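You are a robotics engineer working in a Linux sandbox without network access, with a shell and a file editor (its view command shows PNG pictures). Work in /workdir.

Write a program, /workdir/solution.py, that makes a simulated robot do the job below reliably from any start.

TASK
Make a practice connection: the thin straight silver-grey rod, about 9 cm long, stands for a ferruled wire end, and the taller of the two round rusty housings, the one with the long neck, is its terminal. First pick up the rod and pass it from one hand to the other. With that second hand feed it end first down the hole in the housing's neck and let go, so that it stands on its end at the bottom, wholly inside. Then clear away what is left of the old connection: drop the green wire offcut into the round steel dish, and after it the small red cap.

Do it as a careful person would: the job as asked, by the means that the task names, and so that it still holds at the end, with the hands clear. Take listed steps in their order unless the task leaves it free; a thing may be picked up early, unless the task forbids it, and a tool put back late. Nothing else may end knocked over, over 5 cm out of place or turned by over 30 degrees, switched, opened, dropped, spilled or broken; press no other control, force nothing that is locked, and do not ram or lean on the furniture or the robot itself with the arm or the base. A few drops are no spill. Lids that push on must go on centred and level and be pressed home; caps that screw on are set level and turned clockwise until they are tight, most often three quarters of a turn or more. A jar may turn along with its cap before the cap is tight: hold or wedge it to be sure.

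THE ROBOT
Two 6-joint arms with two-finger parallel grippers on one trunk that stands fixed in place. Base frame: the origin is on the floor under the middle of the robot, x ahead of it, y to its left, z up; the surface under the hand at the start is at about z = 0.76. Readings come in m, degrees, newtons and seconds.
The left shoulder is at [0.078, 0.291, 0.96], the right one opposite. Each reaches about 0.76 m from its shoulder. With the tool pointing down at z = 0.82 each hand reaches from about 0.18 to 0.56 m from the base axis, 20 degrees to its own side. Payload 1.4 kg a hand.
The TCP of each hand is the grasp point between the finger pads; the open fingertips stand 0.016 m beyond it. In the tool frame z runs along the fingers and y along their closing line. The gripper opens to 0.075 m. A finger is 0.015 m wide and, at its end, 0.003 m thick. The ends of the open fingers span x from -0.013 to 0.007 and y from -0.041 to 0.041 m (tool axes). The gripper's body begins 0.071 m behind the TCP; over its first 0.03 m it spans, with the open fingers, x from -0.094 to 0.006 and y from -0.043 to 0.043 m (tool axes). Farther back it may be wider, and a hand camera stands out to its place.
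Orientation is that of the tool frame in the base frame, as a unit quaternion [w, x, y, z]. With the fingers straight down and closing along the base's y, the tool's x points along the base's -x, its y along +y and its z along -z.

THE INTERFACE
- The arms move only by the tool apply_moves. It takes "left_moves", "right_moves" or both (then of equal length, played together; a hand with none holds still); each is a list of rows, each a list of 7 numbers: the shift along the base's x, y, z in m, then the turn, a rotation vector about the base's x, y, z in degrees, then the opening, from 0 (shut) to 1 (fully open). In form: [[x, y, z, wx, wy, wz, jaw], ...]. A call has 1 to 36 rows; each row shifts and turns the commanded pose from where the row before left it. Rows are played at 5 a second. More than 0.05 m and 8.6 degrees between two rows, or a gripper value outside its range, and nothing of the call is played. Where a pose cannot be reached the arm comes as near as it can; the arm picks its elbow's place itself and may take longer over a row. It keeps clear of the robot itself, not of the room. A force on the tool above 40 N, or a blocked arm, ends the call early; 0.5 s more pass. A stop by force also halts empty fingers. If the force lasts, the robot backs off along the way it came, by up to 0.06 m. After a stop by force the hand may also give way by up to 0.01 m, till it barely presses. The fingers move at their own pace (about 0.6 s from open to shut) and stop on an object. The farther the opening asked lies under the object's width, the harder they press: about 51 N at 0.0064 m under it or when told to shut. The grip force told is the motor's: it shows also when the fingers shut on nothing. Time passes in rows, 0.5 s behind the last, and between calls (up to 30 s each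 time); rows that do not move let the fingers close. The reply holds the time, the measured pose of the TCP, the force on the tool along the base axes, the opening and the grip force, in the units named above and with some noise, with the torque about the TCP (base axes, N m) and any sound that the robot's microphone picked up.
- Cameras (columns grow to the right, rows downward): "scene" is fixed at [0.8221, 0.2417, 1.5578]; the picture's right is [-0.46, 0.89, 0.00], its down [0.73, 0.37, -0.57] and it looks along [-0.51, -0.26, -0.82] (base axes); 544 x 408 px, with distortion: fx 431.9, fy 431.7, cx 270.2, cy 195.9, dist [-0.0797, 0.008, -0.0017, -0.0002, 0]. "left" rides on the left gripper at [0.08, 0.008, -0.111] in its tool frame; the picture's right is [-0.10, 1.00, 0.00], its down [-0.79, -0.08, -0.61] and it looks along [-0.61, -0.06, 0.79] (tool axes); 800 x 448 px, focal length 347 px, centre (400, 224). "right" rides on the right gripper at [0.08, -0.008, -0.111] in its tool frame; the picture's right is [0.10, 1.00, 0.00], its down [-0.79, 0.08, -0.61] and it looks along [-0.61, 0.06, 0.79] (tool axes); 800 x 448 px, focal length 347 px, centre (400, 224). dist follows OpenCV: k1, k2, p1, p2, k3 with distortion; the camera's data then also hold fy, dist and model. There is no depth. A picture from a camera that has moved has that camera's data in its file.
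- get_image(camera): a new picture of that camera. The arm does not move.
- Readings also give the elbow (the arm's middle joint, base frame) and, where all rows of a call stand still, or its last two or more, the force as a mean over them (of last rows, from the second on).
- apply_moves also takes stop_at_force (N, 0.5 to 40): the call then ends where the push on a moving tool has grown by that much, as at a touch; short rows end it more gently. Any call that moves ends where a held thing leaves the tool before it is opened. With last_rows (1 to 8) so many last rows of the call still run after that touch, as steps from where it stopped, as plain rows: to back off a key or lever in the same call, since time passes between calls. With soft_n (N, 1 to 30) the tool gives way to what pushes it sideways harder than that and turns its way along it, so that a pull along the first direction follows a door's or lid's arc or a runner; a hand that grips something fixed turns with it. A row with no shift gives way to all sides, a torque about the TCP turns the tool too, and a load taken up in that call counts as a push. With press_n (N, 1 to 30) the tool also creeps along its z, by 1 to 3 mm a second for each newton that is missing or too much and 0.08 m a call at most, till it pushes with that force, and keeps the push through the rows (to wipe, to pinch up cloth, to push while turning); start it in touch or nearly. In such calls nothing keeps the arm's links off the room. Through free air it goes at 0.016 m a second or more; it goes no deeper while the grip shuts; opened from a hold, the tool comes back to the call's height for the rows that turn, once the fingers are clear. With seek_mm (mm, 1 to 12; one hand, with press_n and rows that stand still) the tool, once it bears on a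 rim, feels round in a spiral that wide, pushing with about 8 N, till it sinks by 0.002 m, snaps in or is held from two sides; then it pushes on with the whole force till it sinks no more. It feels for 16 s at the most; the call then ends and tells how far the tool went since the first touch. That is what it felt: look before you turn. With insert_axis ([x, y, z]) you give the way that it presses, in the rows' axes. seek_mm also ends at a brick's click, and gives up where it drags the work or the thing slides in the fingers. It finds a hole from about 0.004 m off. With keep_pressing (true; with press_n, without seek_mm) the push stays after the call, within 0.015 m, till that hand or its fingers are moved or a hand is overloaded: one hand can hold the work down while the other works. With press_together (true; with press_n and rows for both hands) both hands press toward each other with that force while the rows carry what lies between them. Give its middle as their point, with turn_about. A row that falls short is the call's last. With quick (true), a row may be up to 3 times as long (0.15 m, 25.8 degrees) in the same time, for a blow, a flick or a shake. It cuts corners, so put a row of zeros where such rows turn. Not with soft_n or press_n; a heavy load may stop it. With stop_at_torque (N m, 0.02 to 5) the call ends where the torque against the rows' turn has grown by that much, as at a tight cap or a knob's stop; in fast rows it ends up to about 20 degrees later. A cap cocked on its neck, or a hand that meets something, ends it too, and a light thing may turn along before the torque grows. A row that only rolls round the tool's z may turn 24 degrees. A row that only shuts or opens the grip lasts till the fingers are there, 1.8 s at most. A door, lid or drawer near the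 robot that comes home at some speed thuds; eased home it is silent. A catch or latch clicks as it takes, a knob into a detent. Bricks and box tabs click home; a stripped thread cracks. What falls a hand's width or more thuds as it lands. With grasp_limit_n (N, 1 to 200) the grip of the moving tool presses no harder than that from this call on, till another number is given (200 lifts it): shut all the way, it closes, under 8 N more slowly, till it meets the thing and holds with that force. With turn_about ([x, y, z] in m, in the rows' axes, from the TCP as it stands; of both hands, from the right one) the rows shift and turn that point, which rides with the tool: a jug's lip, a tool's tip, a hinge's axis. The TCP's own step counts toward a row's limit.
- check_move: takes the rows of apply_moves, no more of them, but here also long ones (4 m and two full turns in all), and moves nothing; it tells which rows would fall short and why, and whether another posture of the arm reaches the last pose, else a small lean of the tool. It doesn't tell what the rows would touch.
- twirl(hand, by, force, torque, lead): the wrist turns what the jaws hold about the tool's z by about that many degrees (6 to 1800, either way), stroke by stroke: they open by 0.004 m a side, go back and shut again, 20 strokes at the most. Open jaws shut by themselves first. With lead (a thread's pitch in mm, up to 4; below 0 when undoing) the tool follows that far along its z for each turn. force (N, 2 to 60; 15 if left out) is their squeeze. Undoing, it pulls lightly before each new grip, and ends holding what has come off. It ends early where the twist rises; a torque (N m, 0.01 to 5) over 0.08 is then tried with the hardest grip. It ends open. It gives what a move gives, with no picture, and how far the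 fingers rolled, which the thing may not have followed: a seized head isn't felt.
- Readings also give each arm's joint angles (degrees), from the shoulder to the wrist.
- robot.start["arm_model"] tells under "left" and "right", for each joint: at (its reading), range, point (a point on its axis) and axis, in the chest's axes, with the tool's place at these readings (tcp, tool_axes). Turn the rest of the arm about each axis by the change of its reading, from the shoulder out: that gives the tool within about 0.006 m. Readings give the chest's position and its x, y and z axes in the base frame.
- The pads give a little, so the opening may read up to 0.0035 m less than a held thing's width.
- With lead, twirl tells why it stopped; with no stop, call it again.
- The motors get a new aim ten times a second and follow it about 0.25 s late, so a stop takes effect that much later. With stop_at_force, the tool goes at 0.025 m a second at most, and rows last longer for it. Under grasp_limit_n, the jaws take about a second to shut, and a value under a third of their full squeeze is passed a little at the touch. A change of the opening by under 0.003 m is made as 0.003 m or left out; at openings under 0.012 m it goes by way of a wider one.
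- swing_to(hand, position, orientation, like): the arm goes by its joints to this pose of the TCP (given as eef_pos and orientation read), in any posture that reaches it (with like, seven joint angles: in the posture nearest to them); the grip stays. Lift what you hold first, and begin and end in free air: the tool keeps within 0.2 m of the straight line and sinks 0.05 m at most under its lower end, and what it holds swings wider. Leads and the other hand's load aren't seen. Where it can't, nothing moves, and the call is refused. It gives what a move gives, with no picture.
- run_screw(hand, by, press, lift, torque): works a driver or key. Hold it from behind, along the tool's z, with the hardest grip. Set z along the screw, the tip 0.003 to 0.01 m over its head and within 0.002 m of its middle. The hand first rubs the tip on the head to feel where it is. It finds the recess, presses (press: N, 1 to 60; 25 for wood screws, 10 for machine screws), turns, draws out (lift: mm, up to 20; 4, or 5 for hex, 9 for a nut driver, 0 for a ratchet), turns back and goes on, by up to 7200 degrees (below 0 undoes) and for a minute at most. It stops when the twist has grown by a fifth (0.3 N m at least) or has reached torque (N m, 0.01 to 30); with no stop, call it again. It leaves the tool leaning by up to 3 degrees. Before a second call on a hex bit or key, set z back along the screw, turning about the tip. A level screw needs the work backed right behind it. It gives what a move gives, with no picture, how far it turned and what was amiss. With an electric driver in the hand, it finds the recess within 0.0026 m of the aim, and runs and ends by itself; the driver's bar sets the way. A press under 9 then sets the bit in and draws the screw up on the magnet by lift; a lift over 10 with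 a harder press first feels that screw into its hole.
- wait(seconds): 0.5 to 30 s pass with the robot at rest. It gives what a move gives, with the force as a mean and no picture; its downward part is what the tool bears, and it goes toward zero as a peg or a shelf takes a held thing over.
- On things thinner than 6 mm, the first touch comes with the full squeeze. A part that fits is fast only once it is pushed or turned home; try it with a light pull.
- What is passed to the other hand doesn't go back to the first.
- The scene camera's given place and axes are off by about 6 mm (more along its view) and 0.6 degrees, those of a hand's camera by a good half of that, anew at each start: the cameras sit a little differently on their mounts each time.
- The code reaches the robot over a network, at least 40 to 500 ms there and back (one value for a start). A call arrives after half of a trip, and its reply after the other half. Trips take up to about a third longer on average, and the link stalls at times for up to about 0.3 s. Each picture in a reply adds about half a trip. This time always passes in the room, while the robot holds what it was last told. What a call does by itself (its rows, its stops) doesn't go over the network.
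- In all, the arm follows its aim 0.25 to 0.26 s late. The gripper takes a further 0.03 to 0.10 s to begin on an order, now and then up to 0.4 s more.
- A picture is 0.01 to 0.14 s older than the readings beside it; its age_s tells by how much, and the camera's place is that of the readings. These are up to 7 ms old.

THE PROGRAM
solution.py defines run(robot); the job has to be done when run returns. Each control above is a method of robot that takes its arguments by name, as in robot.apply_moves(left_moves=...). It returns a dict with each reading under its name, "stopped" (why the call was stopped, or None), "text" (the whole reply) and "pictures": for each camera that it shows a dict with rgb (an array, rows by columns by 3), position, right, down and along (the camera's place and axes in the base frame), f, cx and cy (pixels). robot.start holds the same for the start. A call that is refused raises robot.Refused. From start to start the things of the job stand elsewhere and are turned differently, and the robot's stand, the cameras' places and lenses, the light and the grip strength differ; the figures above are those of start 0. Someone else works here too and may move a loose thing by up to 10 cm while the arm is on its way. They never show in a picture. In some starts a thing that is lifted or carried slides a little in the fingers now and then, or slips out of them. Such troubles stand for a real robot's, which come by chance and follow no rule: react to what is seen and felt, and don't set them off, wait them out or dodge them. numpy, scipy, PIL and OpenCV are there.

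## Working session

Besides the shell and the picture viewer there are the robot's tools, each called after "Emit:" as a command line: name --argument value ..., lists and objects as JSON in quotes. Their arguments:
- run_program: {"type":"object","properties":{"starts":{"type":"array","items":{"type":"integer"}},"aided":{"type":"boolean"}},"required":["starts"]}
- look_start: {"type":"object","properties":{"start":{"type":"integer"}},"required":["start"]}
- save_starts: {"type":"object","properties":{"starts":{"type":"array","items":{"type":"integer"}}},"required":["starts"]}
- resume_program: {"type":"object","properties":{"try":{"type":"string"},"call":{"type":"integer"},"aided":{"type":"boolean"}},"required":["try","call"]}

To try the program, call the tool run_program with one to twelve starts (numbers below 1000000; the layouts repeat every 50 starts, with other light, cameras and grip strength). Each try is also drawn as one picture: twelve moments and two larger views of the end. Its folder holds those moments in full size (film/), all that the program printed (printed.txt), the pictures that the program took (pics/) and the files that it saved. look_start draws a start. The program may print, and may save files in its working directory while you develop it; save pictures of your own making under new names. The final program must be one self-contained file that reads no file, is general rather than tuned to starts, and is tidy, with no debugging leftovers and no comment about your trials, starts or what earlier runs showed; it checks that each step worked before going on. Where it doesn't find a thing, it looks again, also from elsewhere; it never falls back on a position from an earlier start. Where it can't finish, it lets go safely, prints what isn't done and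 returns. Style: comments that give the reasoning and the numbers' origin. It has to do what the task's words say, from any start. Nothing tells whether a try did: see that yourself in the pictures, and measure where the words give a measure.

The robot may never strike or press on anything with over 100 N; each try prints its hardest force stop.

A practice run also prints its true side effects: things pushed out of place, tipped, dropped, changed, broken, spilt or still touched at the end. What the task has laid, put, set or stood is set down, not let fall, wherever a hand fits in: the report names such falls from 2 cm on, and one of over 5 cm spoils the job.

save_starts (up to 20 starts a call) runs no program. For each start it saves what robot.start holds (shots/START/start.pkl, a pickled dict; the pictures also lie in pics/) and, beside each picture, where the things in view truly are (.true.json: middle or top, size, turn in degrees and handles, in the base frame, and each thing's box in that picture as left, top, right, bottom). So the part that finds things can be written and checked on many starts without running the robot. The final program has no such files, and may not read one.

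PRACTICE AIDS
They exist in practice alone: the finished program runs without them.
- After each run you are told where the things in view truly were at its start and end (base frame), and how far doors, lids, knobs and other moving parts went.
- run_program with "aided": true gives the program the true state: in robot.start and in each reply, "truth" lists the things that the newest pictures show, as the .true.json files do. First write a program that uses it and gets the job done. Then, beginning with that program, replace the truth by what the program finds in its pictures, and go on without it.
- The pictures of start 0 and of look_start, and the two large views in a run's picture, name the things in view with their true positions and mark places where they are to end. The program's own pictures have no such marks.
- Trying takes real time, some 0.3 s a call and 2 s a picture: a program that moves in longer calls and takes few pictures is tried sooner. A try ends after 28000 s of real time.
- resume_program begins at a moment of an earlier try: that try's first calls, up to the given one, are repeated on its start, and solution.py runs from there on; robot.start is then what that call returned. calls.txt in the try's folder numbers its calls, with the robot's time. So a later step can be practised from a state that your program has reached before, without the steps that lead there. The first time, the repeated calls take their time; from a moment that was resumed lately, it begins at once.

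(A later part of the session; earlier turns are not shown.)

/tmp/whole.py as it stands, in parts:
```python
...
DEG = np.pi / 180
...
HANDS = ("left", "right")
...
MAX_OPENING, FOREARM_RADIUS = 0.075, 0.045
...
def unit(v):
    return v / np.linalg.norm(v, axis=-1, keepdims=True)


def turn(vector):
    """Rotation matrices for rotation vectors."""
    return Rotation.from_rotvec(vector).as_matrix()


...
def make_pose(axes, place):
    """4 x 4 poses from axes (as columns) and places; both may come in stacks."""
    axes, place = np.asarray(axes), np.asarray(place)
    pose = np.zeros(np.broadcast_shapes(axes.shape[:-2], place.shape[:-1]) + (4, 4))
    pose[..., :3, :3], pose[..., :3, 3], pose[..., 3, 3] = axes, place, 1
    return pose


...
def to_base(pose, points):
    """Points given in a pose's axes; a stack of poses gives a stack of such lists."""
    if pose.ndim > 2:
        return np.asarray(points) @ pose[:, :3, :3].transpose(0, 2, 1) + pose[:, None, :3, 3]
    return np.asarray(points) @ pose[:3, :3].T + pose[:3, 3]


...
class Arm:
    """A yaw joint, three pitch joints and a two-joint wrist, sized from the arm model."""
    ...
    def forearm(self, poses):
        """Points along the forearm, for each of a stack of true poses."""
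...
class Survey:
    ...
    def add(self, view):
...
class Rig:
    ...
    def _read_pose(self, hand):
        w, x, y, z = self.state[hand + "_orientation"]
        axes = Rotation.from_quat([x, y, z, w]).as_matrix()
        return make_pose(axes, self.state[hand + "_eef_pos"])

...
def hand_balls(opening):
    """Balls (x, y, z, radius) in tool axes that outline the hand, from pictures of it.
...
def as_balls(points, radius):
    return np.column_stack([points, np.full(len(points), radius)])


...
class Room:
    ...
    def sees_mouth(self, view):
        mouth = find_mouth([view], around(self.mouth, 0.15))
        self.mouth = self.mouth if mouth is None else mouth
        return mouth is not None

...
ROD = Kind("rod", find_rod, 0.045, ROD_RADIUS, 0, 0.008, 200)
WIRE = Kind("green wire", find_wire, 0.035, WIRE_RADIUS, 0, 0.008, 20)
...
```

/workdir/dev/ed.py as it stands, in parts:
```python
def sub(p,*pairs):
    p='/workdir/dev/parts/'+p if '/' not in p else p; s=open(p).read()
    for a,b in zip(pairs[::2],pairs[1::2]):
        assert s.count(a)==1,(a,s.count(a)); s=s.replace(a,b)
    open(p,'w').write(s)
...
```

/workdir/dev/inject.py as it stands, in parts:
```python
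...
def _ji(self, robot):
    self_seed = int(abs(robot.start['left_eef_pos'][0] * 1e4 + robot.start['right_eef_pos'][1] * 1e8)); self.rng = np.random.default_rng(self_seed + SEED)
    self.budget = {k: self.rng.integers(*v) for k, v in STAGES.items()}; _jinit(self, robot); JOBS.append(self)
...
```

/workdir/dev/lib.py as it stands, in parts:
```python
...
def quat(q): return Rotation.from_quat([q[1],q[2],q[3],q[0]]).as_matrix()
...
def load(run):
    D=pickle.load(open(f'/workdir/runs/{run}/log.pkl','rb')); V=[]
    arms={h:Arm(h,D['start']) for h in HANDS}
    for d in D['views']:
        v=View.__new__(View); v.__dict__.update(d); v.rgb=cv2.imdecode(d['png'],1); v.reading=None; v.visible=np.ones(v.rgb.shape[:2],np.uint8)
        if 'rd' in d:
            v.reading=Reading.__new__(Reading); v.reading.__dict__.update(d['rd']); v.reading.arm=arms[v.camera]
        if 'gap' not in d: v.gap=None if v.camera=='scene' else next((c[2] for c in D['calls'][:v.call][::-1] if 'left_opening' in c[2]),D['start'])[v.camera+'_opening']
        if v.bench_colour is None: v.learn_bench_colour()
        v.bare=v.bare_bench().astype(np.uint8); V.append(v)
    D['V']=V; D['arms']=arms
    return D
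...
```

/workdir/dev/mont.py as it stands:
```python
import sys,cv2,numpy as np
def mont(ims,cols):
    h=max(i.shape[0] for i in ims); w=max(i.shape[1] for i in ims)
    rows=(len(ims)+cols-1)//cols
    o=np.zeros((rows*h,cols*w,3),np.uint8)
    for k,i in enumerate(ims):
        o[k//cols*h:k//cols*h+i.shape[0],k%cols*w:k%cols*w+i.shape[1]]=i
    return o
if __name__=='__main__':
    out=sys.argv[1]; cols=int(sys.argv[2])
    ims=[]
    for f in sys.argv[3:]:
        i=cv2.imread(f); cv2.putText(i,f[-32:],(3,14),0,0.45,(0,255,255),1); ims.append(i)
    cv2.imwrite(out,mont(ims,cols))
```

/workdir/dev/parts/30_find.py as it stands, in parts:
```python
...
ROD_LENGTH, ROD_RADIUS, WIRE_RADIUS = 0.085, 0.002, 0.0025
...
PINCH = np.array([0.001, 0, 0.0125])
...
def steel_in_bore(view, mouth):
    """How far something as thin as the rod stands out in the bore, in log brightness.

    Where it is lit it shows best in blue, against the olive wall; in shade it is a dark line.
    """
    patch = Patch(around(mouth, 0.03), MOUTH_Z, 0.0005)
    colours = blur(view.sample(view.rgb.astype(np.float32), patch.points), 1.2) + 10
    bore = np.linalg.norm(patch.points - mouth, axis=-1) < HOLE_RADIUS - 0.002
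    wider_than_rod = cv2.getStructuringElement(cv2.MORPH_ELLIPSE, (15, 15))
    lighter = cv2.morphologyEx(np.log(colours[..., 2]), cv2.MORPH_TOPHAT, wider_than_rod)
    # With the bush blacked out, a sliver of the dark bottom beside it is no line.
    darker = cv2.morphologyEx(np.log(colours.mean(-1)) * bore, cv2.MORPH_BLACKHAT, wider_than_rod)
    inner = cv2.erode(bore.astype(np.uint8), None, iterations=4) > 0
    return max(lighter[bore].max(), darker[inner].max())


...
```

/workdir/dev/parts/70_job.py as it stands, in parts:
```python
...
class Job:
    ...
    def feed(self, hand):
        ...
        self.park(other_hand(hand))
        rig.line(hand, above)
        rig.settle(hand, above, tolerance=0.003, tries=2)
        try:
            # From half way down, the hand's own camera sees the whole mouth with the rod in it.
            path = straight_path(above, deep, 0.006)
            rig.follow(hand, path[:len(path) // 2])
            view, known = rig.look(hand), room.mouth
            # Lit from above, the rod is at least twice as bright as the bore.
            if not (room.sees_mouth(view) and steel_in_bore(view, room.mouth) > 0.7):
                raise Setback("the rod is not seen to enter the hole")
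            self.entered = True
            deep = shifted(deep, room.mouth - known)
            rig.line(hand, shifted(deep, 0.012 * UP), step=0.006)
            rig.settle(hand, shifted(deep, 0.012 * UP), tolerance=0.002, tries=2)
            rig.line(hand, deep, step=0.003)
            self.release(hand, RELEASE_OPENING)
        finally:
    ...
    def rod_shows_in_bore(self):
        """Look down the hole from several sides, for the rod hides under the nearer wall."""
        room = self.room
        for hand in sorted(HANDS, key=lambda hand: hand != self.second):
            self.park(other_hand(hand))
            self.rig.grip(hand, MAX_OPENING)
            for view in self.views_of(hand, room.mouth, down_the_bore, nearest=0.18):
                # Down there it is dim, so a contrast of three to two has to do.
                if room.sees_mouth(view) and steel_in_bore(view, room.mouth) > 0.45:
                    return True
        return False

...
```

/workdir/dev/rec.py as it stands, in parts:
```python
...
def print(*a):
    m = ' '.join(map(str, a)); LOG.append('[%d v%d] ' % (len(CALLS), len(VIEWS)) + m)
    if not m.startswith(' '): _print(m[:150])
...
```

```bash
cd /workdir; for s in 31 3 12; do echo == $s; cut -c1-190 runs/017_start$s/trace.txt | grep -v "settle" | sed -n '1,44p'; done
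```

```text
== 31
[49 t115 v16] grip: right to 0.000 f200: gap 0.0027 force 58.4 z -0.0006
[50 t118 v16] pick: rod right p[ 0.424 -0.176  0.814] h95 s0 t0 m33 root [-31.3   0.   13.5] tip [54.8  0.  13.5] gap 0.0027
[50 t118 v16] meeting: 1.6 p[ 0.378 -0.048  0.841] h-79 s-11 t-46 m23 wanted [-3.5  0.   1.6] [39.   0.  75.3]
[54 v16] Setback: INJECTED slip of giver at [ 0.378 -0.045  0.857].
[108 t271 v31] grip: left to 0.000 f200: gap 0.0033 force 58.4 z -0.0013
[109 t273 v31] pick: rod left p[0.371 0.027 0.811] h-82 s0 t1 m38 root [-30.9  -0.   13.5] tip [54.1  0.  13.5] gap 0.0033
[109 t273 v31] meeting: 1.7 p[ 0.402 -0.104  0.855] h60 s0 t-30 m23 wanted [-6.8  0.   4.2] [53.3  0.  64.3]
[119 t300 v34] inspect: left root [-29.   0.  15.] tip [56.   0.  13.5] gap 0.0033 err [ 0.5 -1.9 -0.4]
[119 t300 v34] taking: 0.5 p[ 0.368 -0.144  0.87 ] h-66 s53 t15 m16
[122 v34] Setback: the right arm stopped: a pose was out of its reach.
[125 t326 v34] meeting: 1.7 p[ 0.403 -0.102  0.855] h60 s0 t-29 m23 wanted [-6.8  0.   4.2] [53.3  0.  64.3]
[135 t348 v37] inspect: left root [-28.    0.   12.5] tip [56.9  0.  15.5] gap 0.0033 err [ 0.5 -2.7  0.6]
[135 t348 v37] taking: 0.5 p[ 0.367 -0.145  0.87 ] h-76 s54 t5 m15
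[143 t362 v38] grip: right to 0.000 f200: gap 0.0036 force 57.9 z 0.0954
[146 t372 v38] hand_over: root [-7.4 -0.   3.7] tip [52.8  0.  63.7] gap 0.0033
[148 v38]    [note 148 heard thud, thud ]
[150 v38] Setback: INJECTED slip of second at [0.508 0.008 0.924].
[170 t424 v42] grip: right to 0.000 f200: gap 0.0021 force 57.8 z 0.0020
[171 v42]    [stopped 171 apply_moves stopped in row 3 (right hand): the held thing left the tool; the commanded pose is now the measured one ]
[172 v42] Setback: the right arm stopped: stopped in row 3 (right hand): the held thing left the tool; the commanded pose is now the measured one.
[192 t472 v46] grip: right to 0.000 f200: gap 0.0027 force 58.7 z 0.0011
[193 t474 v46] pick: rod right p[ 0.526 -0.091  0.815] h-91 s1 t-24 m16 root [-9.4 -0.  10.9] tip [64.6 -0.  43.9] gap 0.0027
[203 t495 v49] inspect: right root [-12.    0.    9.7] tip [65.   0.  45.6] gap 0.0027 err [ 0.4 -2.7  0.5]
[208 v50]   bore right 0.85
[213 t515 v50] grip: right to 0.009 f200: gap 0.0096 force 0.1 z 0.0732
[218 v51]   bore right 1.42
[234 t563 v54] grip: left to 0.000 f20: gap 0.0033 force 20.4 z -0.0019
[235 t565 v54] pick: green wire left p[0.528 0.208 0.81 ] h27 s0 t5 m28 root [40.5 -9.3  9.5] tip [-37.4 -12.8  17.6] gap 0.003
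[239 v54] Setback: INJECTED slip of wire at [0.497 0.188 0.835].
[253 t602 v57] grip: left to 0.000 f20: gap 0.0027 force 57.7 z -0.0017
[254 t605 v57] pick: green wire left p[0.493 0.181 0.811] h-21 s-0 t6 m40 root [40.7  8.5  9.4] tip [-37.1  13.8  17.6] gap 0.003
[257 t609 v58] lowering: 2.9 p[0.368 0.167 0.803] h37 s0 t10 m56
[285 t666 v63] grip: left to 0.000 f6: gap 0.0312 force 6.4 z 0.0084
[286 t668 v63] pick: red cap left p[ 0.442 -0.036  0.822] h-40 s-0 t12 m22 root [ 1.   0.  12.7] tip [ 1.   0.  12.7] gap 0.0312
[290 v63] Setback: INJECTED slip of cap at [0.436 0.013 0.84 ].
[304 t707 v66] grip: left to 0.000 f6: gap 0.0312 force 8.8 z 0.0001
[305 t709 v66] pick: red cap left p[0.403 0.042 0.815] h-50 s-0 t3 m37 root [ 1.  -0.  11.8] tip [ 1.  -0.  11.8] gap 0.0312
[308 t714 v67] lowering: 3.0 p[0.405 0.159 0.804] h-7 s0 t10 m59
[320 v69] Done.
== 3
[51 t122 v16] grip: right to 0.000 f200: gap 0.0028 force 59.2 z -0.0003
[52 t124 v16] pick: rod right p[ 0.509 -0.233  0.812] h43 s-0 t3 m27 root [-31.1  -0.   15.5] tip [54.7  0.  11. ] gap 0.0028
[52 t124 v16] meeting: 2.0 p[ 0.379 -0.098  0.841] h-79 s-11 t-43 m33 wanted [-5.8  0.   3.2] [48.9  0.  68.4]
[56 v16] Setback: INJECTED slip of giver at [ 0.38  -0.096  0.854].
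[99 t245 v28] grip: left to 0.000 f200: gap 0.0032 force 59.2 z -0.0010
[100 t248 v28] pick: rod left p[ 0.374 -0.043  0.81 ] h-82 s0 t4 m25 root [-23.6  -0.   15.1] tip [55.3  0.  11. ] gap 0.0032
[100 t248 v28] meeting: 1.6 p[ 0.402 -0.003  0.855] h60 s-0 t-27 m29 wanted [-3.5  0.   1.6] [39.   0.  75.3]
[110 t278 v31] inspect: left root [-24.8   0.   15.8] tip [59.9  0.   8.4] gap 0.0032 err [0.8 1.1 0.4]
[110 t278 v31] taking: 0.6 p[ 0.366 -0.051  0.873] h-58 s55 t6 m21
[118 t303 v32] grip: right to 0.000 f200: gap 0.0028 force 59.3 z 0.0979
[121 t312 v32] hand_over: root [-3.3 -0.   0.7] tip [39.7  0.  74. ] gap 0.0026
[125 v32] Setback: INJECTED slip of second at [ 0.405 -0.01   0.871].
[139 t353 v35] grip: right to 0.000 f200: gap 0.003 force 59.1 z 0.0007
[140 t355 v35] pick: rod right p[ 0.395 -0.099  0.814] h-98 s-0 t-31 m7 root [-4.8 -0.  12.7] tip [63.6 -0.  52.2] gap 0.0024
[150 t378 v38] inspect: right root [-7.8  0.  15.1] tip [63.4  0.  61.4] gap 0.0024 err [-0.4  1.3  0.2]
[156 v39]   bore right 0.95
[161 t400 v39] grip: right to 0.009 f200: gap 0.009 force 0.2 z 0.0922
[166 v40]   bore right 0.87
[182 t450 v43] grip: left to 0.000 f20: gap 0.003 force 19.9 z -0.0002
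[186 v43] Setback: INJECTED slip of wire at [0.566 0.174 0.778].
[203 t494 v46] grip: left to 0.000 f20: gap 0.0032 force 19.1 z -0.0003
[204 t497 v46] pick: green wire left p[0.559 0.181 0.814] h6 s0 t14 m18 root [-35.1 -13.5  24.2] tip [40.2 -8.8  4. ] gap 0.0032
[207 t502 v47] lowering: 3.1 p[0.325 0.105 0.804] h38 s0 t10 m49
[233 t557 v52] grip: right to 0.000 f6: gap 0.0312 force 7.5 z 0.0038
[234 t559 v52] pick: red cap right p[ 0.431 -0.112  0.818] h30 s0 t6 m38 root [ 1.  -0.  12.1] tip [ 1.  -0.  12.1] gap 0.0312
[238 v52] Setback: INJECTED slip of cap at [ 0.43  -0.109  0.808].
[252 t600 v55] grip: right to 0.000 f6: gap 0.0312 force 8.1 z 0.0001
[253 t602 v55] pick: red cap right p[ 0.428 -0.112  0.814] h30 s0 t8 m43 root [ 1.   0.  12.4] tip [ 1.   0.  12.4] gap 0.0312
[256 t608 v56] lowering: 3.5 p[0.361 0.052 0.804] h109 s0 t0 m25
[268 v58] Done.
== 12
[49 t112 v16] grip: right to 0.000 f200: gap 0.0029 force 50.9 z -0.0006
[50 t114 v16] pick: rod right p[ 0.496 -0.203  0.814] h84 s0 t-0 m33 root [-31.6   0.   13.5] tip [55.4 -0.  13.5] gap 0.0029
[50 t114 v16] meeting: 1.7 p[ 0.378 -0.048  0.84 ] h-79 s-11 t-46 m19 wanted [-4.7  0.   2.4] [44.1  0.  72. ]
[54 v16] Setback: INJECTED slip of giver at [ 0.38  -0.047  0.858].
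[70 t161 v19] grip: left to 0.000 f200: gap 0.0034 force 51.3 z -0.0008
[71 t163 v19] pick: rod left p[ 0.373 -0.012  0.813] h-87 s-0 t3 m34 root [-31.1   0.   15.5] tip [54.7 -0.  11. ] gap 0.0034
[71 t163 v19] meeting: 1.9 p[0.347 0.003 0.853] h74 s26 t-31 m14 wanted [-4.7  0.   2.4] [44.1  0.  72. ]
[79 v20] Setback: the left arm stopped: a pose was out of its reach.
[81 t205 v20] meeting: 1.9 p[0.417 0.032 0.853] h46 s-26 t-31 m48 wanted [-4.7  0.   2.4] [44.1  0.  72. ]
[91 t223 v23] inspect: left root [-31.8   0.   16.8] tip [53.   0.  10.9] gap 0.0034 err [ 0.   2.9 -0.7]
[91 t223 v23] taking: 0.6 p[ 0.379 -0.003  0.87 ] h147 s-56 t11 m17
[102 t241 v24] grip: right to 0.000 f200: gap 0.0028 force 50.7 z 0.0966
[105 t249 v24] hand_over: root [-5.9  0.   1.8] tip [42.5  0.  71.7] gap 0.0028
[109 v24] Setback: INJECTED slip of second at [0.442 0.022 0.893].
[123 t289 v27] grip: right to 0.000 f200: gap 0.0032 force 51.1 z 0.0014
[124 t291 v27] pick: rod right p[0.328 0.007 0.813] h175 s-0 t-28 m6 root [-14.9   0.    7.7] tip [62.6 -0.  47.2] gap 0.0032
[134 t313 v30] inspect: right root [-15.9   0.   10.3] tip [59.1  0.  50.2] gap 0.0032 err [-1.2  2.6 -0.8]
[141 v31]   bore right 0.87
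[144 t331 v31] grip: right to 0.009 f200: gap 0.0084 force 0.1 z 0.0841
[149 v32]   bore right 1.63
[164 t377 v35] grip: left to 0.000 f20: gap 0.003 force 21.3 z -0.0007
[165 t379 v35] pick: green wire left p[0.508 0.18  0.811] h42 s0 t3 m31 root [-37.2 -13.   15.3] tip [40.7 -8.6 11.2] gap 0.003
[168 t384 v36] lowering: 2.6 p[0.353 0.116 0.802] h-77 s-0 t0 m48
[172 v36] Setback: INJECTED slip of wire at [0.347 0.121 0.834].
[196 t442 v41] grip: left to 0.000 f6: gap 0.0312 force 6.0 z 0.0073
[197 t444 v41] pick: red cap left p[ 0.4   -0.093  0.822] h-50 s0 t15 m20 root [ 1.1 -0.  12.9] tip [ 1.1 -0.  12.9] gap 0.0312
[200 t449 v42] lowering: 2.9 p[0.386 0.106 0.805] h-31 s0 t0 m42
[202 v42]    [note 202 heard thud ]
[204 v42] Setback: INJECTED slip of cap at [0.355 0.092 0.907].
[213 v44] Done.
```

```bash
cd /workdir/dev; python3 - <<'EOF'
import glob,pickle,re
for r in sorted(glob.glob('/workdir/runs/01[5-7]_*')):
    if 'out of its reach' not in open(r+'/trace.txt').read(): continue
    D=pickle.load(open(r+'/log.pkl','rb'))
    for i,(n,k,o) in enumerate(D['calls']):
        if 'out of reach' in o.get('text',''):
            h='left' if 'left_moves' in k else 'right'
            l=[x for x in o['text'].split('\n') if 'out of reach' in x]
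            print(r[-12:],i+1,h,len(k[h+'_moves']),l[0][:330]); print('    ',o[h+'_eef_pos'],o[h+'_joint angles'],'other',o[('right' if h=='left' else 'left')+'_eef_pos'])
EOF
```

```text
015_start724 56 right 3 right hand out of reach, approached as far as the arm can: row 2 (row 2: the arm would meet the other arm; short by 0.006 m and 0.0 degrees)
     [0.389, -0.0014, 0.8558] [22.2, 57.8, 0.0, 69.8, 74.0, 42.5, 89.9] other [0.3171, -0.0052, 0.9386]
/016_start24 58 right 4 right hand out of reach, approached as far as the arm can: row 4 (row 4: the arm would meet the other arm; short by 0.004 m and 0.0 degrees)
     [0.3849, 0.0019, 0.8462] [23.3, 57.6, 0.0, 70.6, 72.1, 45.0, 91.4] other [0.3237, -0.0004, 0.9427]
/016_start27 78 right 3 right hand out of reach, approached as far as the arm can: row 3 (row 3: the arm would meet the other arm; short by 0.007 m and 0.0 degrees)
     [0.4094, 0.0001, 0.8516] [22.1, 45.2, 0.0, 90.0, 43.4, 45.6, 103.5] other [0.3266, 0.0165, 0.9614]
/016_start27 84 left 17 left hand out of reach, approached as far as the arm can: row 17 (row 17: the arm would meet the other arm; short by 0.009 m and 1.0 degrees)
     [0.3344, 0.0176, 0.9662] [57.4, 20.7, 0.0, 86.7, 59.4, 128.5, 44.4] other [0.4365, -0.0031, 0.8605]
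/017_start12 78 left 3 left hand out of reach, approached as far as the arm can: row 1 (row 1: the arm would meet the other arm; short by 0.003 m and 0.0 degrees)
     [0.3519, 0.0046, 0.867] [26.4, 45.1, 0.0, 83.0, 69.0, 52.8, 102.6] other [0.3023, -0.0059, 0.9505]
/017_start31 121 right 36 right hand out of reach, approached as far as the arm can: row 16 (row 16: the arm would meet the robot's body; short by 0.006 m and 5.0 degrees)
     [0.3199, -0.1868, 0.8334] [51.1, 23.5, 0.0, 129.5, 26.2, 147.0, 19.5] other [0.3949, -0.1112, 0.86]
```

```bash
cd /workdir/dev; python3 - <<'EOF'
from lib import *
def pose_of(o,h):
    return make_pose(quat(o[h+'_orientation']),o[h+'_eef_pos'])
def gaps(o,arms):
    B={}
    for h in HANDS:
        b=hand_balls(o[h+'_opening']); t=pose_of(o,h); B[h]=np.column_stack([to_base(t,b[:,:3]),b[:,3]]); 
        B[h]=np.vstack([B[h],as_balls(arms[h].forearm(t[None])[0],FOREARM_RADIUS)]); nb=len(b)
    d=np.linalg.norm(B['left'][:,None,:3]-B['right'][:,:3],axis=-1)-B['left'][:,None,3]-B['right'][:,3]
    big={h:B[h][:,3]>.02 for h in HANDS}
    bb=d[big['left']][:,big['right']]; i,j=np.unravel_index(bb.argmin(),bb.shape)
    return d.min(),bb.min(),np.flatnonzero(big['left'])[i]-nb,np.flatnonzero(big['right'])[j]-nb
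ok=[]
for r in sorted(glob.glob('/workdir/runs/01[0-7]_*')):
    if not os.path.exists(r+'/log.pkl'): continue
    D=pickle.load(open(r+'/log.pkl','rb')); arms={h:Arm(h,D['start']) for h in HANDS}; best=(1,1)
    for i,(n,k,o) in enumerate(D['calls']):
        if 'left_eef_pos' not in o or np.linalg.norm(np.subtract(o['left_eef_pos'],o['right_eef_pos']))>.2: continue
        g=gaps(o,arms)
        if 'meet the other' in o.get('text',''): print(r[-12:],i+1,np.round(g,3))
        elif g[1]<best[1]: best=g
    ok.append(round(best[1],3))
print(sorted(ok))
EOF
```

```text
2_start47724 53 [  0.051   0.062 -13.     -2.   ]
/013_start30 78 [  0.045   0.051   2.    -11.   ]
/014_start24 56 [ 0.046  0.059 -3.     1.   ]
/014_start31 122 [ 0.022  0.035  3.    -8.   ]
015_start724 56 [  0.053   0.053 -13.      2.   ]
/016_start24 58 [ 0.045  0.058 -3.     1.   ]
/016_start27 78 [  0.054   0.057 -13.      3.   ]
/016_start27 84 [  0.06    0.061 -13.     -2.   ]
/017_start12 78 [  0.038   0.047   3.    -11.   ]
[np.float64(-0.001), np.float64(0.003), np.float64(0.017), np.float64(0.02), np.float64(0.024), np.float64(0.024), np.float64(0.027), np.float64(0.027), np.float64(0.028), np.float64(0.028), np.float64(0.029), np.float64(0.031), np.float64(0.031), np.float64(0.031), np.float64(0.031), np.float64(0.031), np.float64(0.033), np.float64(0.033), np.float64(0.033), np.float64(0.033), np.float64(0.034), np.float64(0.034), np.float64(0.035), np.float64(0.035), np.float64(0.035), np.float64(0.036), np.float64(0.036), np.float64(0.036), np.float64(0.036), np.float64(0.037), np.float64(0.037), np.float64(0.037), np.float64(0.038), np.float64(0.039), np.float64(0.039), np.float64(0.039), np.float64(0.039), np.float64(0.04), np.float64(0.04), np.float64(0.041), np.float64(0.041), np.float64(0.041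), np.float64(0.042), np.float64(0.042), np.float64(0.042), np.float64(0.042), np.float64(0.042), np.float64(0.042), np.float64(0.043), np.float64(0.043), np.float64(0.043), np.float64(0.044), np.float64(0.044), np.float64(0.044), np.float64(0.044), np.float64(0.045), np.float64(0.045), np.float64(0.045), np.float64(0.045), np.float64(0.046), np.float64(0.047), np.float64(0.047), np.float64(0.048), np.float64(0.048), np.float64(0.049), np.float64(0.05), np.float64(0.05), np.float64(0.05), np.float64(0.052), np.float64(0.058), np.float64(0.058), np.float64(0.063), np.float64(0.063), np.float64(0.063), np.float64(0.065), np.float64(0.066), 1, 1, 1, 1]
```

```bash
cd /workdir/dev; python3 - <<'EOF'
from ed import sub, between
sub('30_find.py','''    """How far something as thin as the rod stands out in the bore, in log brightness.
''','''    """Whether something as thin as the rod stands out in the bore.
''','''    return max(lighter[bore].max(), darker[inner].max())
''','''    # Grain and the wall's stains stay under a contrast of three to two.
    return max(lighter[bore].max(), darker[inner].max()) > 0.45
''')
sub('70_job.py','''            # Lit from above, the rod is at least twice as bright as the bore.
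            if not (room.sees_mouth(view) and steel_in_bore(view, room.mouth) > 0.7):''','''            if not (room.sees_mouth(view) and steel_in_bore(view, room.mouth)):''','''                # Down there it is dim, so a contrast of three to two has to do.
                if room.sees_mouth(view) and steel_in_bore(view, room.mouth) > 0.45:''','''                if room.sees_mouth(view) and steel_in_bore(view, room.mouth):''')
EOF
cat > inject2.py <<'EOF'


# ======== dev only: imitate moved and sliding things by falsifying what the program believes
_jinit = Job.__init__
def _ji(self, robot):
    self.rng = np.random.default_rng(int(abs(robot.start['left_eef_pos'][0] * 1e4 + robot.start['right_eef_pos'][1] * 1e8))); self.done_once = set(); _jinit(self, robot)
Job.__init__ = _ji
def _once(job, key):
    if key in job.done_once: return False
    job.done_once.add(key); return True
def _shift(job, lo=0.03, hi=0.1):
    a = job.rng.uniform(0, 2 * np.pi); return job.rng.uniform(lo, hi) * np.array([np.cos(a), np.sin(a), 0])
def _slide(job, hand, angle, along, why):
    rod = job.plan.load[hand][:, :3]; a, s = job.rng.uniform(-angle, angle), job.rng.uniform(-along, along)
    job.plan.load[hand] = as_balls(PINCH + (rod + s * unit(rod[-1] - rod[0]) - PINCH) @ turn([0, a * DEG, 0]).T, ROD_RADIUS)
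    print(f'INJECTED slide {why} {a:.0f} deg {s*1e3:.0f} mm')
_locate = Job.locate
def locate(self, kind):
    p = _locate(self, kind)
    if p is not None and _once(self, kind.name):
        d = _shift(self); print('INJECTED move', kind.name, d.round(2)); return p + d
    return p
Job.locate = locate
_pick = Job.pick
def pick(self, kind, *a):
    h = _pick(self, kind, *a)
    if kind is ROD and _once(self, 'pick'): _slide(self, h, 20, 0.008, 'after pick')
    if kind is WIRE and _once(self, 'dish'):
        d = _shift(self); print('INJECTED move dish', d.round(2)); self.room.dish = self.room.dish + d
    return h
Job.pick = pick
_inspect = Job.inspect
def inspect(self, hand, pose):
    v = _inspect(self, hand, pose)
    if _once(self, hand): _slide(self, hand, 12, 0.006, 'after look')
    return v
Job.inspect = inspect
EOF
cd ..; dev/build.sh dev/inject2.py
```

```text
2011 solution.py
```

Emit:
run_program --starts '[100,204,307,410,513,622,726,833,935,1036]' --aided true

```text
start 100: the program ran to its end; ended at 497 s after 206 calls; force stops 0; side effects: none; picture: runs/018_start100/film.png
truly, at the start (base frame, m): welding rod stub middle [0.424, -0.209, 0.762], turned 68.0 degrees; green wire offcut middle [0.567, 0.207, 0.762], turned -87.0 degrees; steel parts dish middle [0.367, 0.185, 0.781], turned -6.0 degrees; red thread cap middle [0.376, -0.052, 0.768], turned 113.0 degrees; nut middle [0.325, 0.169, 0.778], turned -6.0 degrees; nut middle [0.387, 0.183, 0.778], turned -6.0 degrees; slatted gate leaf middle [0.364, -0.691, 1.186], turned to 0.0 degrees (shut 0.0, open 170.0); lattice gate middle [0.476, -0.636, 1.183], turned to 0.0 degrees (shut 32.0, open -35.0); tall bearing housing middle [0.56, 0.0, 0.819], turned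 -90.0 degrees; swarf crumb middle [0.615, -0.509, 0.762], turned 10.0 degrees; rusty wire offcut middle [0.611, -0.535, 0.761], turned -112.0 degrees; rusty wire offcut middle [0.628, -0.564, 0.761], turned -134.0 degrees; steel wire offcut middle [0.646, -0.523, 0.761], turned -167.0 degrees
truly, at the end (base frame, m): tall housing bush top [0.56, 0.0, 0.76], turned -115.0 degrees; green wire offcut middle [0.361, 0.191, 0.776], turned -154.0 degrees; steel parts dish middle [0.367, 0.185, 0.781], turned -6.0 degrees; red thread cap middle [0.387, 0.217, 0.782], turned 57.0 degrees; nut middle [0.325, 0.169, 0.778], turned -6.0 degrees; nut middle [0.387, 0.183, 0.778], turned -6.0 degrees; short bearing housing middle [0.605, 0.411, 0.794], turned -43.0 degrees; lattice gate middle [0.476, -0.636, 1.183], turned to 0.0 degrees (shut 32.0, open -35.0); slatted gate leaf middle [0.364, -0.691, 1.186], turned to 0.0 degrees (shut 0.0, open 170.0); yellow cold chisel middle [0.621, -0.185, 0.771], turned 62.0 degrees
truly, parts that move: slatted gate leaf turns from 0 (shut) to 170 (open) degrees: 0 at the start, 0 to 0 on the way, 0 at the end; lattice gate turns from 32 (shut) to -35 (open) degrees: 0 at the start, 0 to 0 on the way, 0 at the end
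INJECTED move rod [0.01 0.06 0.  ]
Setback: the rod is no longer where it was seen.
INJECTED slide after pick 5 deg 6 mm
Setback: the right arm stopped: a pose was out of its reach.
INJECTED slide after look -10 deg -6 mm
INJECTED slide after look 3 deg -4 mm
INJECTED move green wire [ 0.03 -0.07  0.  ]
INJECTED move dish [-0.06  0.03  0.  ]
INJECTED move red cap [ 0.03 -0.09  0.  ]
Setback: the red cap is no longer where it was seen.
Done.
[real s 517 pictures 50 ]

start 204: the program ran to its end; ended at 412 s after 206 calls; force stops 0; side effects: none; picture: runs/018_start204/film.png
truly, at the start (base frame, m): welding rod stub middle [0.359, -0.189, 0.762], turned -147.0 degrees; tall housing bush top [0.56, -0.05, 0.76], turned -115.0 degrees; green wire offcut middle [0.554, 0.17, 0.762], turned 76.0 degrees; steel parts dish middle [0.341, 0.071, 0.781], turned 75.0 degrees; red thread cap middle [0.354, -0.064, 0.768], turned 1.0 degrees; nut middle [0.346, 0.09, 0.778], turned 75.0 degrees; nut middle [0.35, 0.027, 0.778], turned 75.0 degrees; tall bearing housing middle [0.56, -0.05, 0.819], turned -90.0 degrees; yellow cold chisel middle [0.621, -0.235, 0.771], turned 62.0 degrees
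truly, at the end (base frame, m): green wire offcut middle [0.351, 0.05, 0.776], turned 97.0 degrees; steel parts dish middle [0.341, 0.071, 0.781], turned 75.0 degrees; red thread cap middle [0.315, 0.099, 0.782], turned -57.0 degrees; nut middle [0.346, 0.09, 0.778], turned 75.0 degrees; nut middle [0.35, 0.027, 0.778], turned 75.0 degrees; short bearing housing middle [0.605, 0.361, 0.794], turned -43.0 degrees; yellow cold chisel middle [0.621, -0.235, 0.771], turned 62.0 degrees; lattice gate middle [0.476, -0.686, 1.183], turned to 0.0 degrees (shut 32.0, open -35.0)
truly, parts that move: lattice gate turns from 32 (shut) to -35 (open) degrees: 0 at the start, 0 to 0 on the way, 0 at the end
INJECTED move rod [-0.   -0.05  0.  ]
INJECTED slide after pick 1 deg 7 mm
INJECTED slide after look -12 deg -0 mm
INJECTED slide after look 4 deg -3 mm
INJECTED move green wire [-0.1   0.02  0.  ]
Setback: the green wire is no longer where it was seen.
INJECTED move dish [-0.01  0.04  0.  ]
INJECTED move red cap [-0.09  0.03  0.  ]
Setback: the red cap is no longer where it was seen.
Done.
[real s 435 pictures 51 ]

start 307: the program ran to its end; ended at 367 s after 177 calls; force stops 0; side effects: none; picture: runs/018_start307/film.png
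truly, at the start (base frame, m): welding rod stub middle [0.441, -0.157, 0.762], turned -38.0 degrees; green wire offcut middle [0.538, 0.221, 0.762], turned 94.0 degrees; steel parts dish middle [0.375, 0.168, 0.781], turned 81.0 degrees; red thread cap middle [0.401, 0.019, 0.768], turned -29.0 degrees; nut middle [0.378, 0.188, 0.778], turned 81.0 degrees; nut middle [0.389, 0.125, 0.778], turned 81.0 degrees; slatted gate leaf middle [0.364, -0.641, 1.186], turned to 0.0 degrees (shut 0.0, open 170.0); lattice gate middle [0.476, -0.586, 1.183], turned to 0.0 degrees (shut 32.0, open -35.0); tall bearing housing middle [0.56, 0.05, 0.819], turned -90.0 degrees; rusty wire offcut middle [0.611, -0.485, 0.761], turned -112.0 degrees; swarf crumb middle [0.615, -0.459, 0.762], turned 10.0 degrees; rusty wire offcut middle [0.628, -0.514, 0.761], turned -134.0 degrees; steel wire offcut middle [0.646, -0.473, 0.761], turned -167.0 degrees; rusty wire offcut middle [0.658, -0.479, 0.761], turned -146.0 degrees
truly, at the end (base frame, m): tall housing bush top [0.56, 0.05, 0.76], turned -115.0 degrees; green wire offcut middle [0.365, 0.144, 0.776], turned 117.0 degrees; steel parts dish middle [0.375, 0.168, 0.781], turned 81.0 degrees; red thread cap middle [0.343, 0.199, 0.782], turned -40.0 degrees; nut middle [0.378, 0.188, 0.778], turned 81.0 degrees; nut middle [0.389, 0.125, 0.778], turned 81.0 degrees; slatted gate leaf middle [0.364, -0.641, 1.186], turned to 0.0 degrees (shut 0.0, open 170.0); lattice gate middle [0.476, -0.586, 1.183], turned to 0.0 degrees (shut 32.0, open -35.0); short bearing housing middle [0.605, 0.461, 0.794], turned -43.0 degrees
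truly, parts that move: slatted gate leaf turns from 0 (shut) to 170 (open) degrees: 0 at the start, 0 to 0 on the way, 0 at the end; lattice gate turns from 32 (shut) to -35 (open) degrees: 0 at the start, 0 to 0 on the way, 0 at the end
INJECTED move rod [0.03 0.06 0.  ]
INJECTED slide after pick 17 deg 7 mm
INJECTED slide after look 6 deg -4 mm
INJECTED slide after look -3 deg 2 mm
INJECTED move green wire [0.07 0.05 0.  ]
INJECTED move dish [-0.03  0.05  0.  ]
INJECTED move red cap [ 0.03 -0.03  0.  ]
Done.
[real s 400 pictures 42 ]

start 410: the program ran to its end; ended at 311 s after 174 calls; force stops 0; side effects: none; picture: runs/018_start410/film.png
truly, at the start (base frame, m): welding rod stub middle [0.477, -0.143, 0.762], turned 151.0 degrees; green wire offcut middle [0.483, 0.24, 0.762], turned 18.0 degrees; steel parts dish middle [0.336, 0.146, 0.781], turned -140.0 degrees; red thread cap middle [0.434, -0.028, 0.768], turned 122.0 degrees; nut middle [0.321, 0.133, 0.778], turned -140.0 degrees; nut middle [0.353, 0.187, 0.778], turned -140.0 degrees; slatted gate leaf middle [0.364, -0.691, 1.186], turned to 0.0 degrees (shut 0.0, open 170.0); lattice gate middle [0.477, -0.636, 1.183], turned to 0.0 degrees (shut 32.0, open -35.0); tall bearing housing middle [0.56, 0.0, 0.819], turned -90.0 degrees; swarf crumb middle [0.615, -0.509, 0.762], turned 10.0 degrees; steel wire offcut middle [0.646, -0.523, 0.761], turned -167.0 degrees; short bearing housing middle [0.605, 0.411, 0.794], turned -43.0 degrees
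truly, at the end (base frame, m): tall housing bush top [0.56, 0.0, 0.76], turned -115.0 degrees; green wire offcut middle [0.332, 0.142, 0.776], turned 51.0 degrees; steel parts dish middle [0.336, 0.146, 0.781], turned -139.0 degrees; red thread cap middle [0.367, 0.158, 0.782], turned -149.0 degrees; nut middle [0.353, 0.187, 0.778], turned -139.0 degrees; nut middle [0.321, 0.133, 0.778], turned -139.0 degrees; lattice gate middle [0.477, -0.636, 1.183], turned to 0.0 degrees (shut 32.0, open -35.0); slatted gate leaf middle [0.364, -0.691, 1.186], turned to 0.0 degrees (shut 0.0, open 170.0); short bearing housing middle [0.605, 0.411, 0.794], turned -43.0 degrees; yellow cold chisel middle [0.621, -0.185, 0.771], turned 62.0 degrees
truly, parts that move: slatted gate leaf turns from 0 (shut) to 170 (open) degrees: 0 at the start, 0 to 0 on the way, 0 at the end; lattice gate turns from 32 (shut) to -35 (open) degrees: 0 at the start, 0 to 0 on the way, 0 at the end
INJECTED move rod [ 0.01 -0.03  0.  ]
INJECTED slide after pick -8 deg -4 mm
INJECTED slide after look 10 deg 3 mm
INJECTED slide after look -3 deg 6 mm
INJECTED move green wire [ 0.05 -0.01  0.  ]
INJECTED move dish [-0.06  0.03  0.  ]
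INJECTED move red cap [0.07 0.   0.  ]
Setback: the red cap lies where it cannot be taken.
Done.
[real s 354 pictures 43 ]

start 513: the program ran to its end; ended at 369 s after 172 calls; force stops 0; side effects: none; picture: runs/018_start513/film.png
truly, at the start (base frame, m): welding rod stub middle [0.362, -0.253, 0.762], turned 131.0 degrees; green wire offcut middle [0.555, 0.089, 0.762], turned -178.0 degrees; steel parts dish middle [0.363, 0.021, 0.781], turned -152.0 degrees; red thread cap middle [0.307, -0.116, 0.768], turned 17.0 degrees; nut middle [0.345, 0.011, 0.778], turned -152.0 degrees; nut middle [0.389, 0.057, 0.778], turned -152.0 degrees; tall bearing housing middle [0.56, -0.05, 0.819], turned -90.0 degrees; yellow cold chisel middle [0.621, -0.235, 0.771], turned 62.0 degrees
truly, at the end (base frame, m): tall housing bush top [0.56, -0.05, 0.76], turned -115.0 degrees; green wire offcut middle [0.376, 0.016, 0.782], turned 114.0 degrees; steel parts dish middle [0.363, 0.021, 0.781], turned -152.0 degrees; red thread cap middle [0.365, -0.014, 0.782], turned 24.0 degrees; nut middle [0.389, 0.057, 0.778], turned -152.0 degrees; short bearing housing middle [0.605, 0.361, 0.794], turned -43.0 degrees; nut middle [0.345, 0.011, 0.778], turned -152.0 degrees; yellow cold chisel middle [0.621, -0.235, 0.771], turned 62.0 degrees; lattice gate middle [0.476, -0.686, 1.183], turned to 0.0 degrees (shut 32.0, open -35.0)
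truly, parts that move: lattice gate turns from 32 (shut) to -35 (open) degrees: 0 at the start, 0 to 0 on the way, 0 at the end
INJECTED move rod [ 0.03 -0.06  0.  ]
Setback: the rod is no longer where it was seen.
INJECTED slide after pick -19 deg 7 mm
INJECTED slide after look 6 deg 6 mm
INJECTED slide after look 3 deg 3 mm
INJECTED move green wire [-0.08 -0.03  0.  ]
INJECTED move dish [0.09 0.02 0.  ]
INJECTED move red cap [0.06 0.02 0.  ]
Done.
[real s 416 pictures 42 ]

start 622: the program ran to its end; ended at 318 s after 174 calls; force stops 0; side effects: none; picture: runs/018_start622/film.png
truly, at the start (base frame, m): welding rod stub middle [0.446, -0.234, 0.762], turned -22.0 degrees; green wire offcut middle [0.56, 0.173, 0.762], turned 62.0 degrees; steel parts dish middle [0.381, 0.14, 0.781], turned 107.0 degrees; red thread cap middle [0.405, -0.107, 0.768], turned -13.0 degrees; nut middle [0.375, 0.159, 0.778], turned 107.0 degrees; nut middle [0.412, 0.108, 0.778], turned 107.0 degrees; slatted gate leaf middle [0.364, -0.691, 1.186], turned to 0.0 degrees (shut 0.0, open 170.0); lattice gate middle [0.476, -0.636, 1.183], turned to 0.0 degrees (shut 32.0, open -35.0); tall bearing housing middle [0.56, 0.0, 0.819], turned -90.0 degrees; swarf crumb middle [0.615, -0.509, 0.762], turned 10.0 degrees; rusty wire offcut middle [0.611, -0.535, 0.761], turned -112.0 degrees; swarf crumb middle [0.605, -0.56, 0.762], turned 60.0 degrees
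truly, at the end (base frame, m): tall housing bush top [0.56, 0.0, 0.76], turned -115.0 degrees; green wire offcut middle [0.4, 0.173, 0.785], turned 180.0 degrees; steel parts dish middle [0.381, 0.14, 0.781], turned 107.0 degrees; red thread cap middle [0.365, 0.127, 0.782], turned 13.0 degrees; nut middle [0.375, 0.159, 0.778], turned 107.0 degrees; nut middle [0.412, 0.108, 0.778], turned 107.0 degrees; lattice gate middle [0.476, -0.636, 1.183], turned to 0.0 degrees (shut 32.0, open -35.0); slatted gate leaf middle [0.364, -0.691, 1.186], turned to 0.0 degrees (shut 0.0, open 170.0); short bearing housing middle [0.605, 0.411, 0.794], turned -43.0 degrees; yellow cold chisel middle [0.621, -0.185, 0.771], turned 62.0 degrees
truly, parts that move: slatted gate leaf turns from 0 (shut) to 170 (open) degrees: 0 at the start, 0 to 0 on the way, 0 at the end; lattice gate turns from 32 (shut) to -35 (open) degrees: 0 at the start, 0 to 0 on the way, 0 at the end
INJECTED move rod [0.1  0.02 0.  ]
Setback: the rod is no longer where it was seen.
INJECTED slide after pick 1 deg 7 mm
INJECTED slide after look -1 deg 3 mm
INJECTED slide after look -7 deg 5 mm
INJECTED move green wire [0.01 0.03 0.  ]
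INJECTED move dish [-0.02  0.06  0.  ]
INJECTED move red cap [0.03 0.04 0.  ]
Done.
[real s 370 pictures 41 ]

start 726: the program ran to its end; ended at 306 s after 167 calls; force stops 0; side effects: none; picture: runs/018_start726/film.png
truly, at the start (base frame, m): welding rod stub middle [0.436, -0.157, 0.762], turned 38.0 degrees; green wire offcut middle [0.581, 0.189, 0.762], turned -69.0 degrees; steel parts dish middle [0.338, 0.148, 0.781], turned 26.0 degrees; red thread cap middle [0.389, -0.074, 0.768], turned -133.0 degrees; nut middle [0.311, 0.112, 0.778], turned 26.0 degrees; nut middle [0.356, 0.157, 0.778], turned 26.0 degrees; tall bearing housing middle [0.56, 0.05, 0.819], turned -90.0 degrees; yellow cold chisel middle [0.621, -0.135, 0.771], turned 62.0 degrees
truly, at the end (base frame, m): tall housing bush top [0.56, 0.05, 0.76], turned -115.0 degrees; green wire offcut middle [0.348, 0.154, 0.776], turned -143.0 degrees; steel parts dish middle [0.338, 0.148, 0.781], turned 26.0 degrees; red thread cap middle [0.31, 0.146, 0.782], turned -111.0 degrees; nut middle [0.356, 0.157, 0.778], turned 26.0 degrees; nut middle [0.311, 0.112, 0.778], turned 26.0 degrees; slatted gate leaf middle [0.364, -0.641, 1.186], turned to 0.0 degrees (shut 0.0, open 170.0); lattice gate middle [0.476, -0.586, 1.183], turned to 0.0 degrees (shut 32.0, open -35.0); short bearing housing middle [0.605, 0.461, 0.794], turned -43.0 degrees; swarf crumb middle [0.615, -0.459, 0.762], turned 10.0 degrees
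truly, parts that move: slatted gate leaf turns from 0 (shut) to 170 (open) degrees: 0 at the start, 0 to 0 on the way, 0 at the end; lattice gate turns from 32 (shut) to -35 (open) degrees: 0 at the start, 0 to 0 on the way, 0 at the end
INJECTED move rod [-0.03 -0.01  0.  ]
INJECTED slide after pick 14 deg 5 mm
INJECTED slide after look -5 deg -4 mm
INJECTED slide after look -12 deg -3 mm
INJECTED move green wire [-0.02  0.03  0.  ]
INJECTED move dish [ 0.07 -0.03  0.  ]
INJECTED move red cap [0.01 0.04 0.  ]
Done.
[real s 364 pictures 37 ]

start 833: the program ran to its end; ended at 340 s after 165 calls; force stops 0; side effects: none; picture: runs/018_start833/film.png
truly, at the start (base frame, m): welding rod stub middle [0.441, -0.239, 0.762], turned 7.0 degrees; green wire offcut middle [0.606, 0.124, 0.762], turned 49.0 degrees; steel parts dish middle [0.395, 0.086, 0.781], turned 174.0 degrees; red thread cap middle [0.362, -0.063, 0.768], turned 49.0 degrees; nut middle [0.375, 0.088, 0.778], turned 174.0 degrees; nut middle [0.437, 0.102, 0.778], turned 174.0 degrees; tall bearing housing middle [0.56, -0.05, 0.819], turned -90.0 degrees; yellow cold chisel middle [0.621, -0.235, 0.771], turned 62.0 degrees
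truly, at the end (base frame, m): tall housing bush top [0.56, -0.05, 0.76], turned -115.0 degrees; green wire offcut middle [0.41, 0.086, 0.776], turned 167.0 degrees; steel parts dish middle [0.395, 0.086, 0.781], turned 174.0 degrees; red thread cap middle [0.373, 0.051, 0.782], turned 48.0 degrees; nut middle [0.375, 0.088, 0.778], turned 174.0 degrees; nut middle [0.437, 0.102, 0.778], turned 174.0 degrees; short bearing housing middle [0.605, 0.361, 0.794], turned -43.0 degrees; yellow cold chisel middle [0.621, -0.235, 0.771], turned 62.0 degrees; lattice gate middle [0.476, -0.686, 1.183], turned to 0.0 degrees (shut 32.0, open -35.0)
truly, parts that move: lattice gate turns from 32 (shut) to -35 (open) degrees: 0 at the start, 0 to 0 on the way, 0 at the end
INJECTED move rod [-0.07  0.04  0.  ]
INJECTED slide after pick 8 deg -1 mm
INJECTED slide after look -9 deg -2 mm
INJECTED slide after look 3 deg 0 mm
INJECTED move green wire [0.05 0.04 0.  ]
INJECTED move dish [-0.03  0.01  0.  ]
INJECTED move red cap [ 0.03 -0.06  0.  ]
Done.
[real s 382 pictures 39 ]

start 935: the program ran to its end; ended at 327 s after 174 calls; force stops 0; side effects: none; picture: runs/018_start935/film.png
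truly, at the start (base frame, m): welding rod stub middle [0.462, -0.228, 0.762], turned -136.0 degrees; tall housing bush top [0.56, -0.05, 0.76], turned -115.0 degrees; green wire offcut middle [0.544, 0.12, 0.762], turned 50.0 degrees; steel parts dish middle [0.342, 0.038, 0.781], turned -117.0 degrees; red thread cap middle [0.325, -0.123, 0.768], turned -131.0 degrees; nut middle [0.342, 0.083, 0.778], turned -117.0 degrees; nut middle [0.333, 0.02, 0.778], turned -117.0 degrees; tall bearing housing middle [0.56, -0.05, 0.819], turned -90.0 degrees; yellow cold chisel middle [0.621, -0.235, 0.771], turned 62.0 degrees
truly, at the end (base frame, m): tall housing bush top [0.56, -0.05, 0.76], turned -115.0 degrees; green wire offcut middle [0.338, 0.032, 0.776], turned 65.0 degrees; steel parts dish middle [0.342, 0.038, 0.781], turned -117.0 degrees; red thread cap middle [0.372, 0.057, 0.782], turned -126.0 degrees; nut middle [0.342, 0.083, 0.778], turned -117.0 degrees; nut middle [0.333, 0.02, 0.778], turned -117.0 degrees; short bearing housing middle [0.605, 0.361, 0.794], turned -43.0 degrees; yellow cold chisel middle [0.621, -0.235, 0.771], turned 62.0 degrees; lattice gate middle [0.476, -0.686, 1.183], turned to 0.0 degrees (shut 32.0, open -35.0)
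truly, parts that move: lattice gate turns from 32 (shut) to -35 (open) degrees: 0 at the start, 0 to 0 on the way, 0 at the end
INJECTED move rod [-0.07 -0.05  0.  ]
INJECTED slide after pick -12 deg -1 mm
INJECTED slide after look 3 deg 3 mm
INJECTED slide after look -10 deg 5 mm
INJECTED move green wire [-0.01  0.04  0.  ]
INJECTED move dish [0.05 0.08 0.  ]
INJECTED move red cap [ 0.01 -0.08  0.  ]
Setback: the red cap is no longer where it was seen.
Done.
[real s 377 pictures 43 ]

start 1036: the program ran to its end; ended at 376 s after 190 calls; force stops 0; side effects: none; picture: runs/018_start1036/film.png
truly, at the start (base frame, m): welding rod stub middle [0.414, -0.189, 0.762], turned 97.0 degrees; tall housing bush top [0.56, -0.05, 0.76], turned -115.0 degrees; green wire offcut middle [0.6, 0.119, 0.762], turned 61.0 degrees; steel parts dish middle [0.347, 0.085, 0.781], turned -78.0 degrees; red thread cap middle [0.368, -0.051, 0.768], turned -72.0 degrees; nut middle [0.319, 0.12, 0.778], turned -78.0 degrees; nut middle [0.351, 0.065, 0.778], turned -78.0 degrees; tall bearing housing middle [0.56, -0.05, 0.819], turned -90.0 degrees; yellow cold chisel middle [0.621, -0.235, 0.771], turned 62.0 degrees
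truly, at the end (base frame, m): welding rod stub middle [0.551, -0.048, 0.802], turned -23.0 degrees; tall housing bush top [0.56, -0.05, 0.76], turned -115.0 degrees; green wire offcut middle [0.345, 0.08, 0.776], turned 87.0 degrees; steel parts dish middle [0.347, 0.085, 0.781], turned -78.0 degrees; red thread cap middle [0.317, 0.053, 0.782], turned 24.0 degrees; nut middle [0.319, 0.12, 0.778], turned -78.0 degrees; nut middle [0.351, 0.065, 0.778], turned -78.0 degrees; short bearing housing middle [0.605, 0.361, 0.794], turned -43.0 degrees; yellow cold chisel middle [0.621, -0.235, 0.771], turned 62.0 degrees; lattice gate middle [0.476, -0.686, 1.183], turned to 0.0 degrees (shut 32.0, open -35.0)
truly, parts that move: lattice gate turns from 32 (shut) to -35 (open) degrees: 0 at the start, 0 to 0 on the way, 0 at the end
INJECTED move rod [ 0.04 -0.08  0.  ]
Setback: the rod is no longer where it was seen.
INJECTED slide after pick -13 deg 2 mm
INJECTED slide after look -0 deg 2 mm
INJECTED slide after look -8 deg -1 mm
INJECTED move green wire [-0.03  0.01  0.  ]
INJECTED move dish [-0.07 -0.03  0.  ]
INJECTED move red cap [-0.07  0.05  0.  ]
Done.
[real s 421 pictures 44 ]
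```

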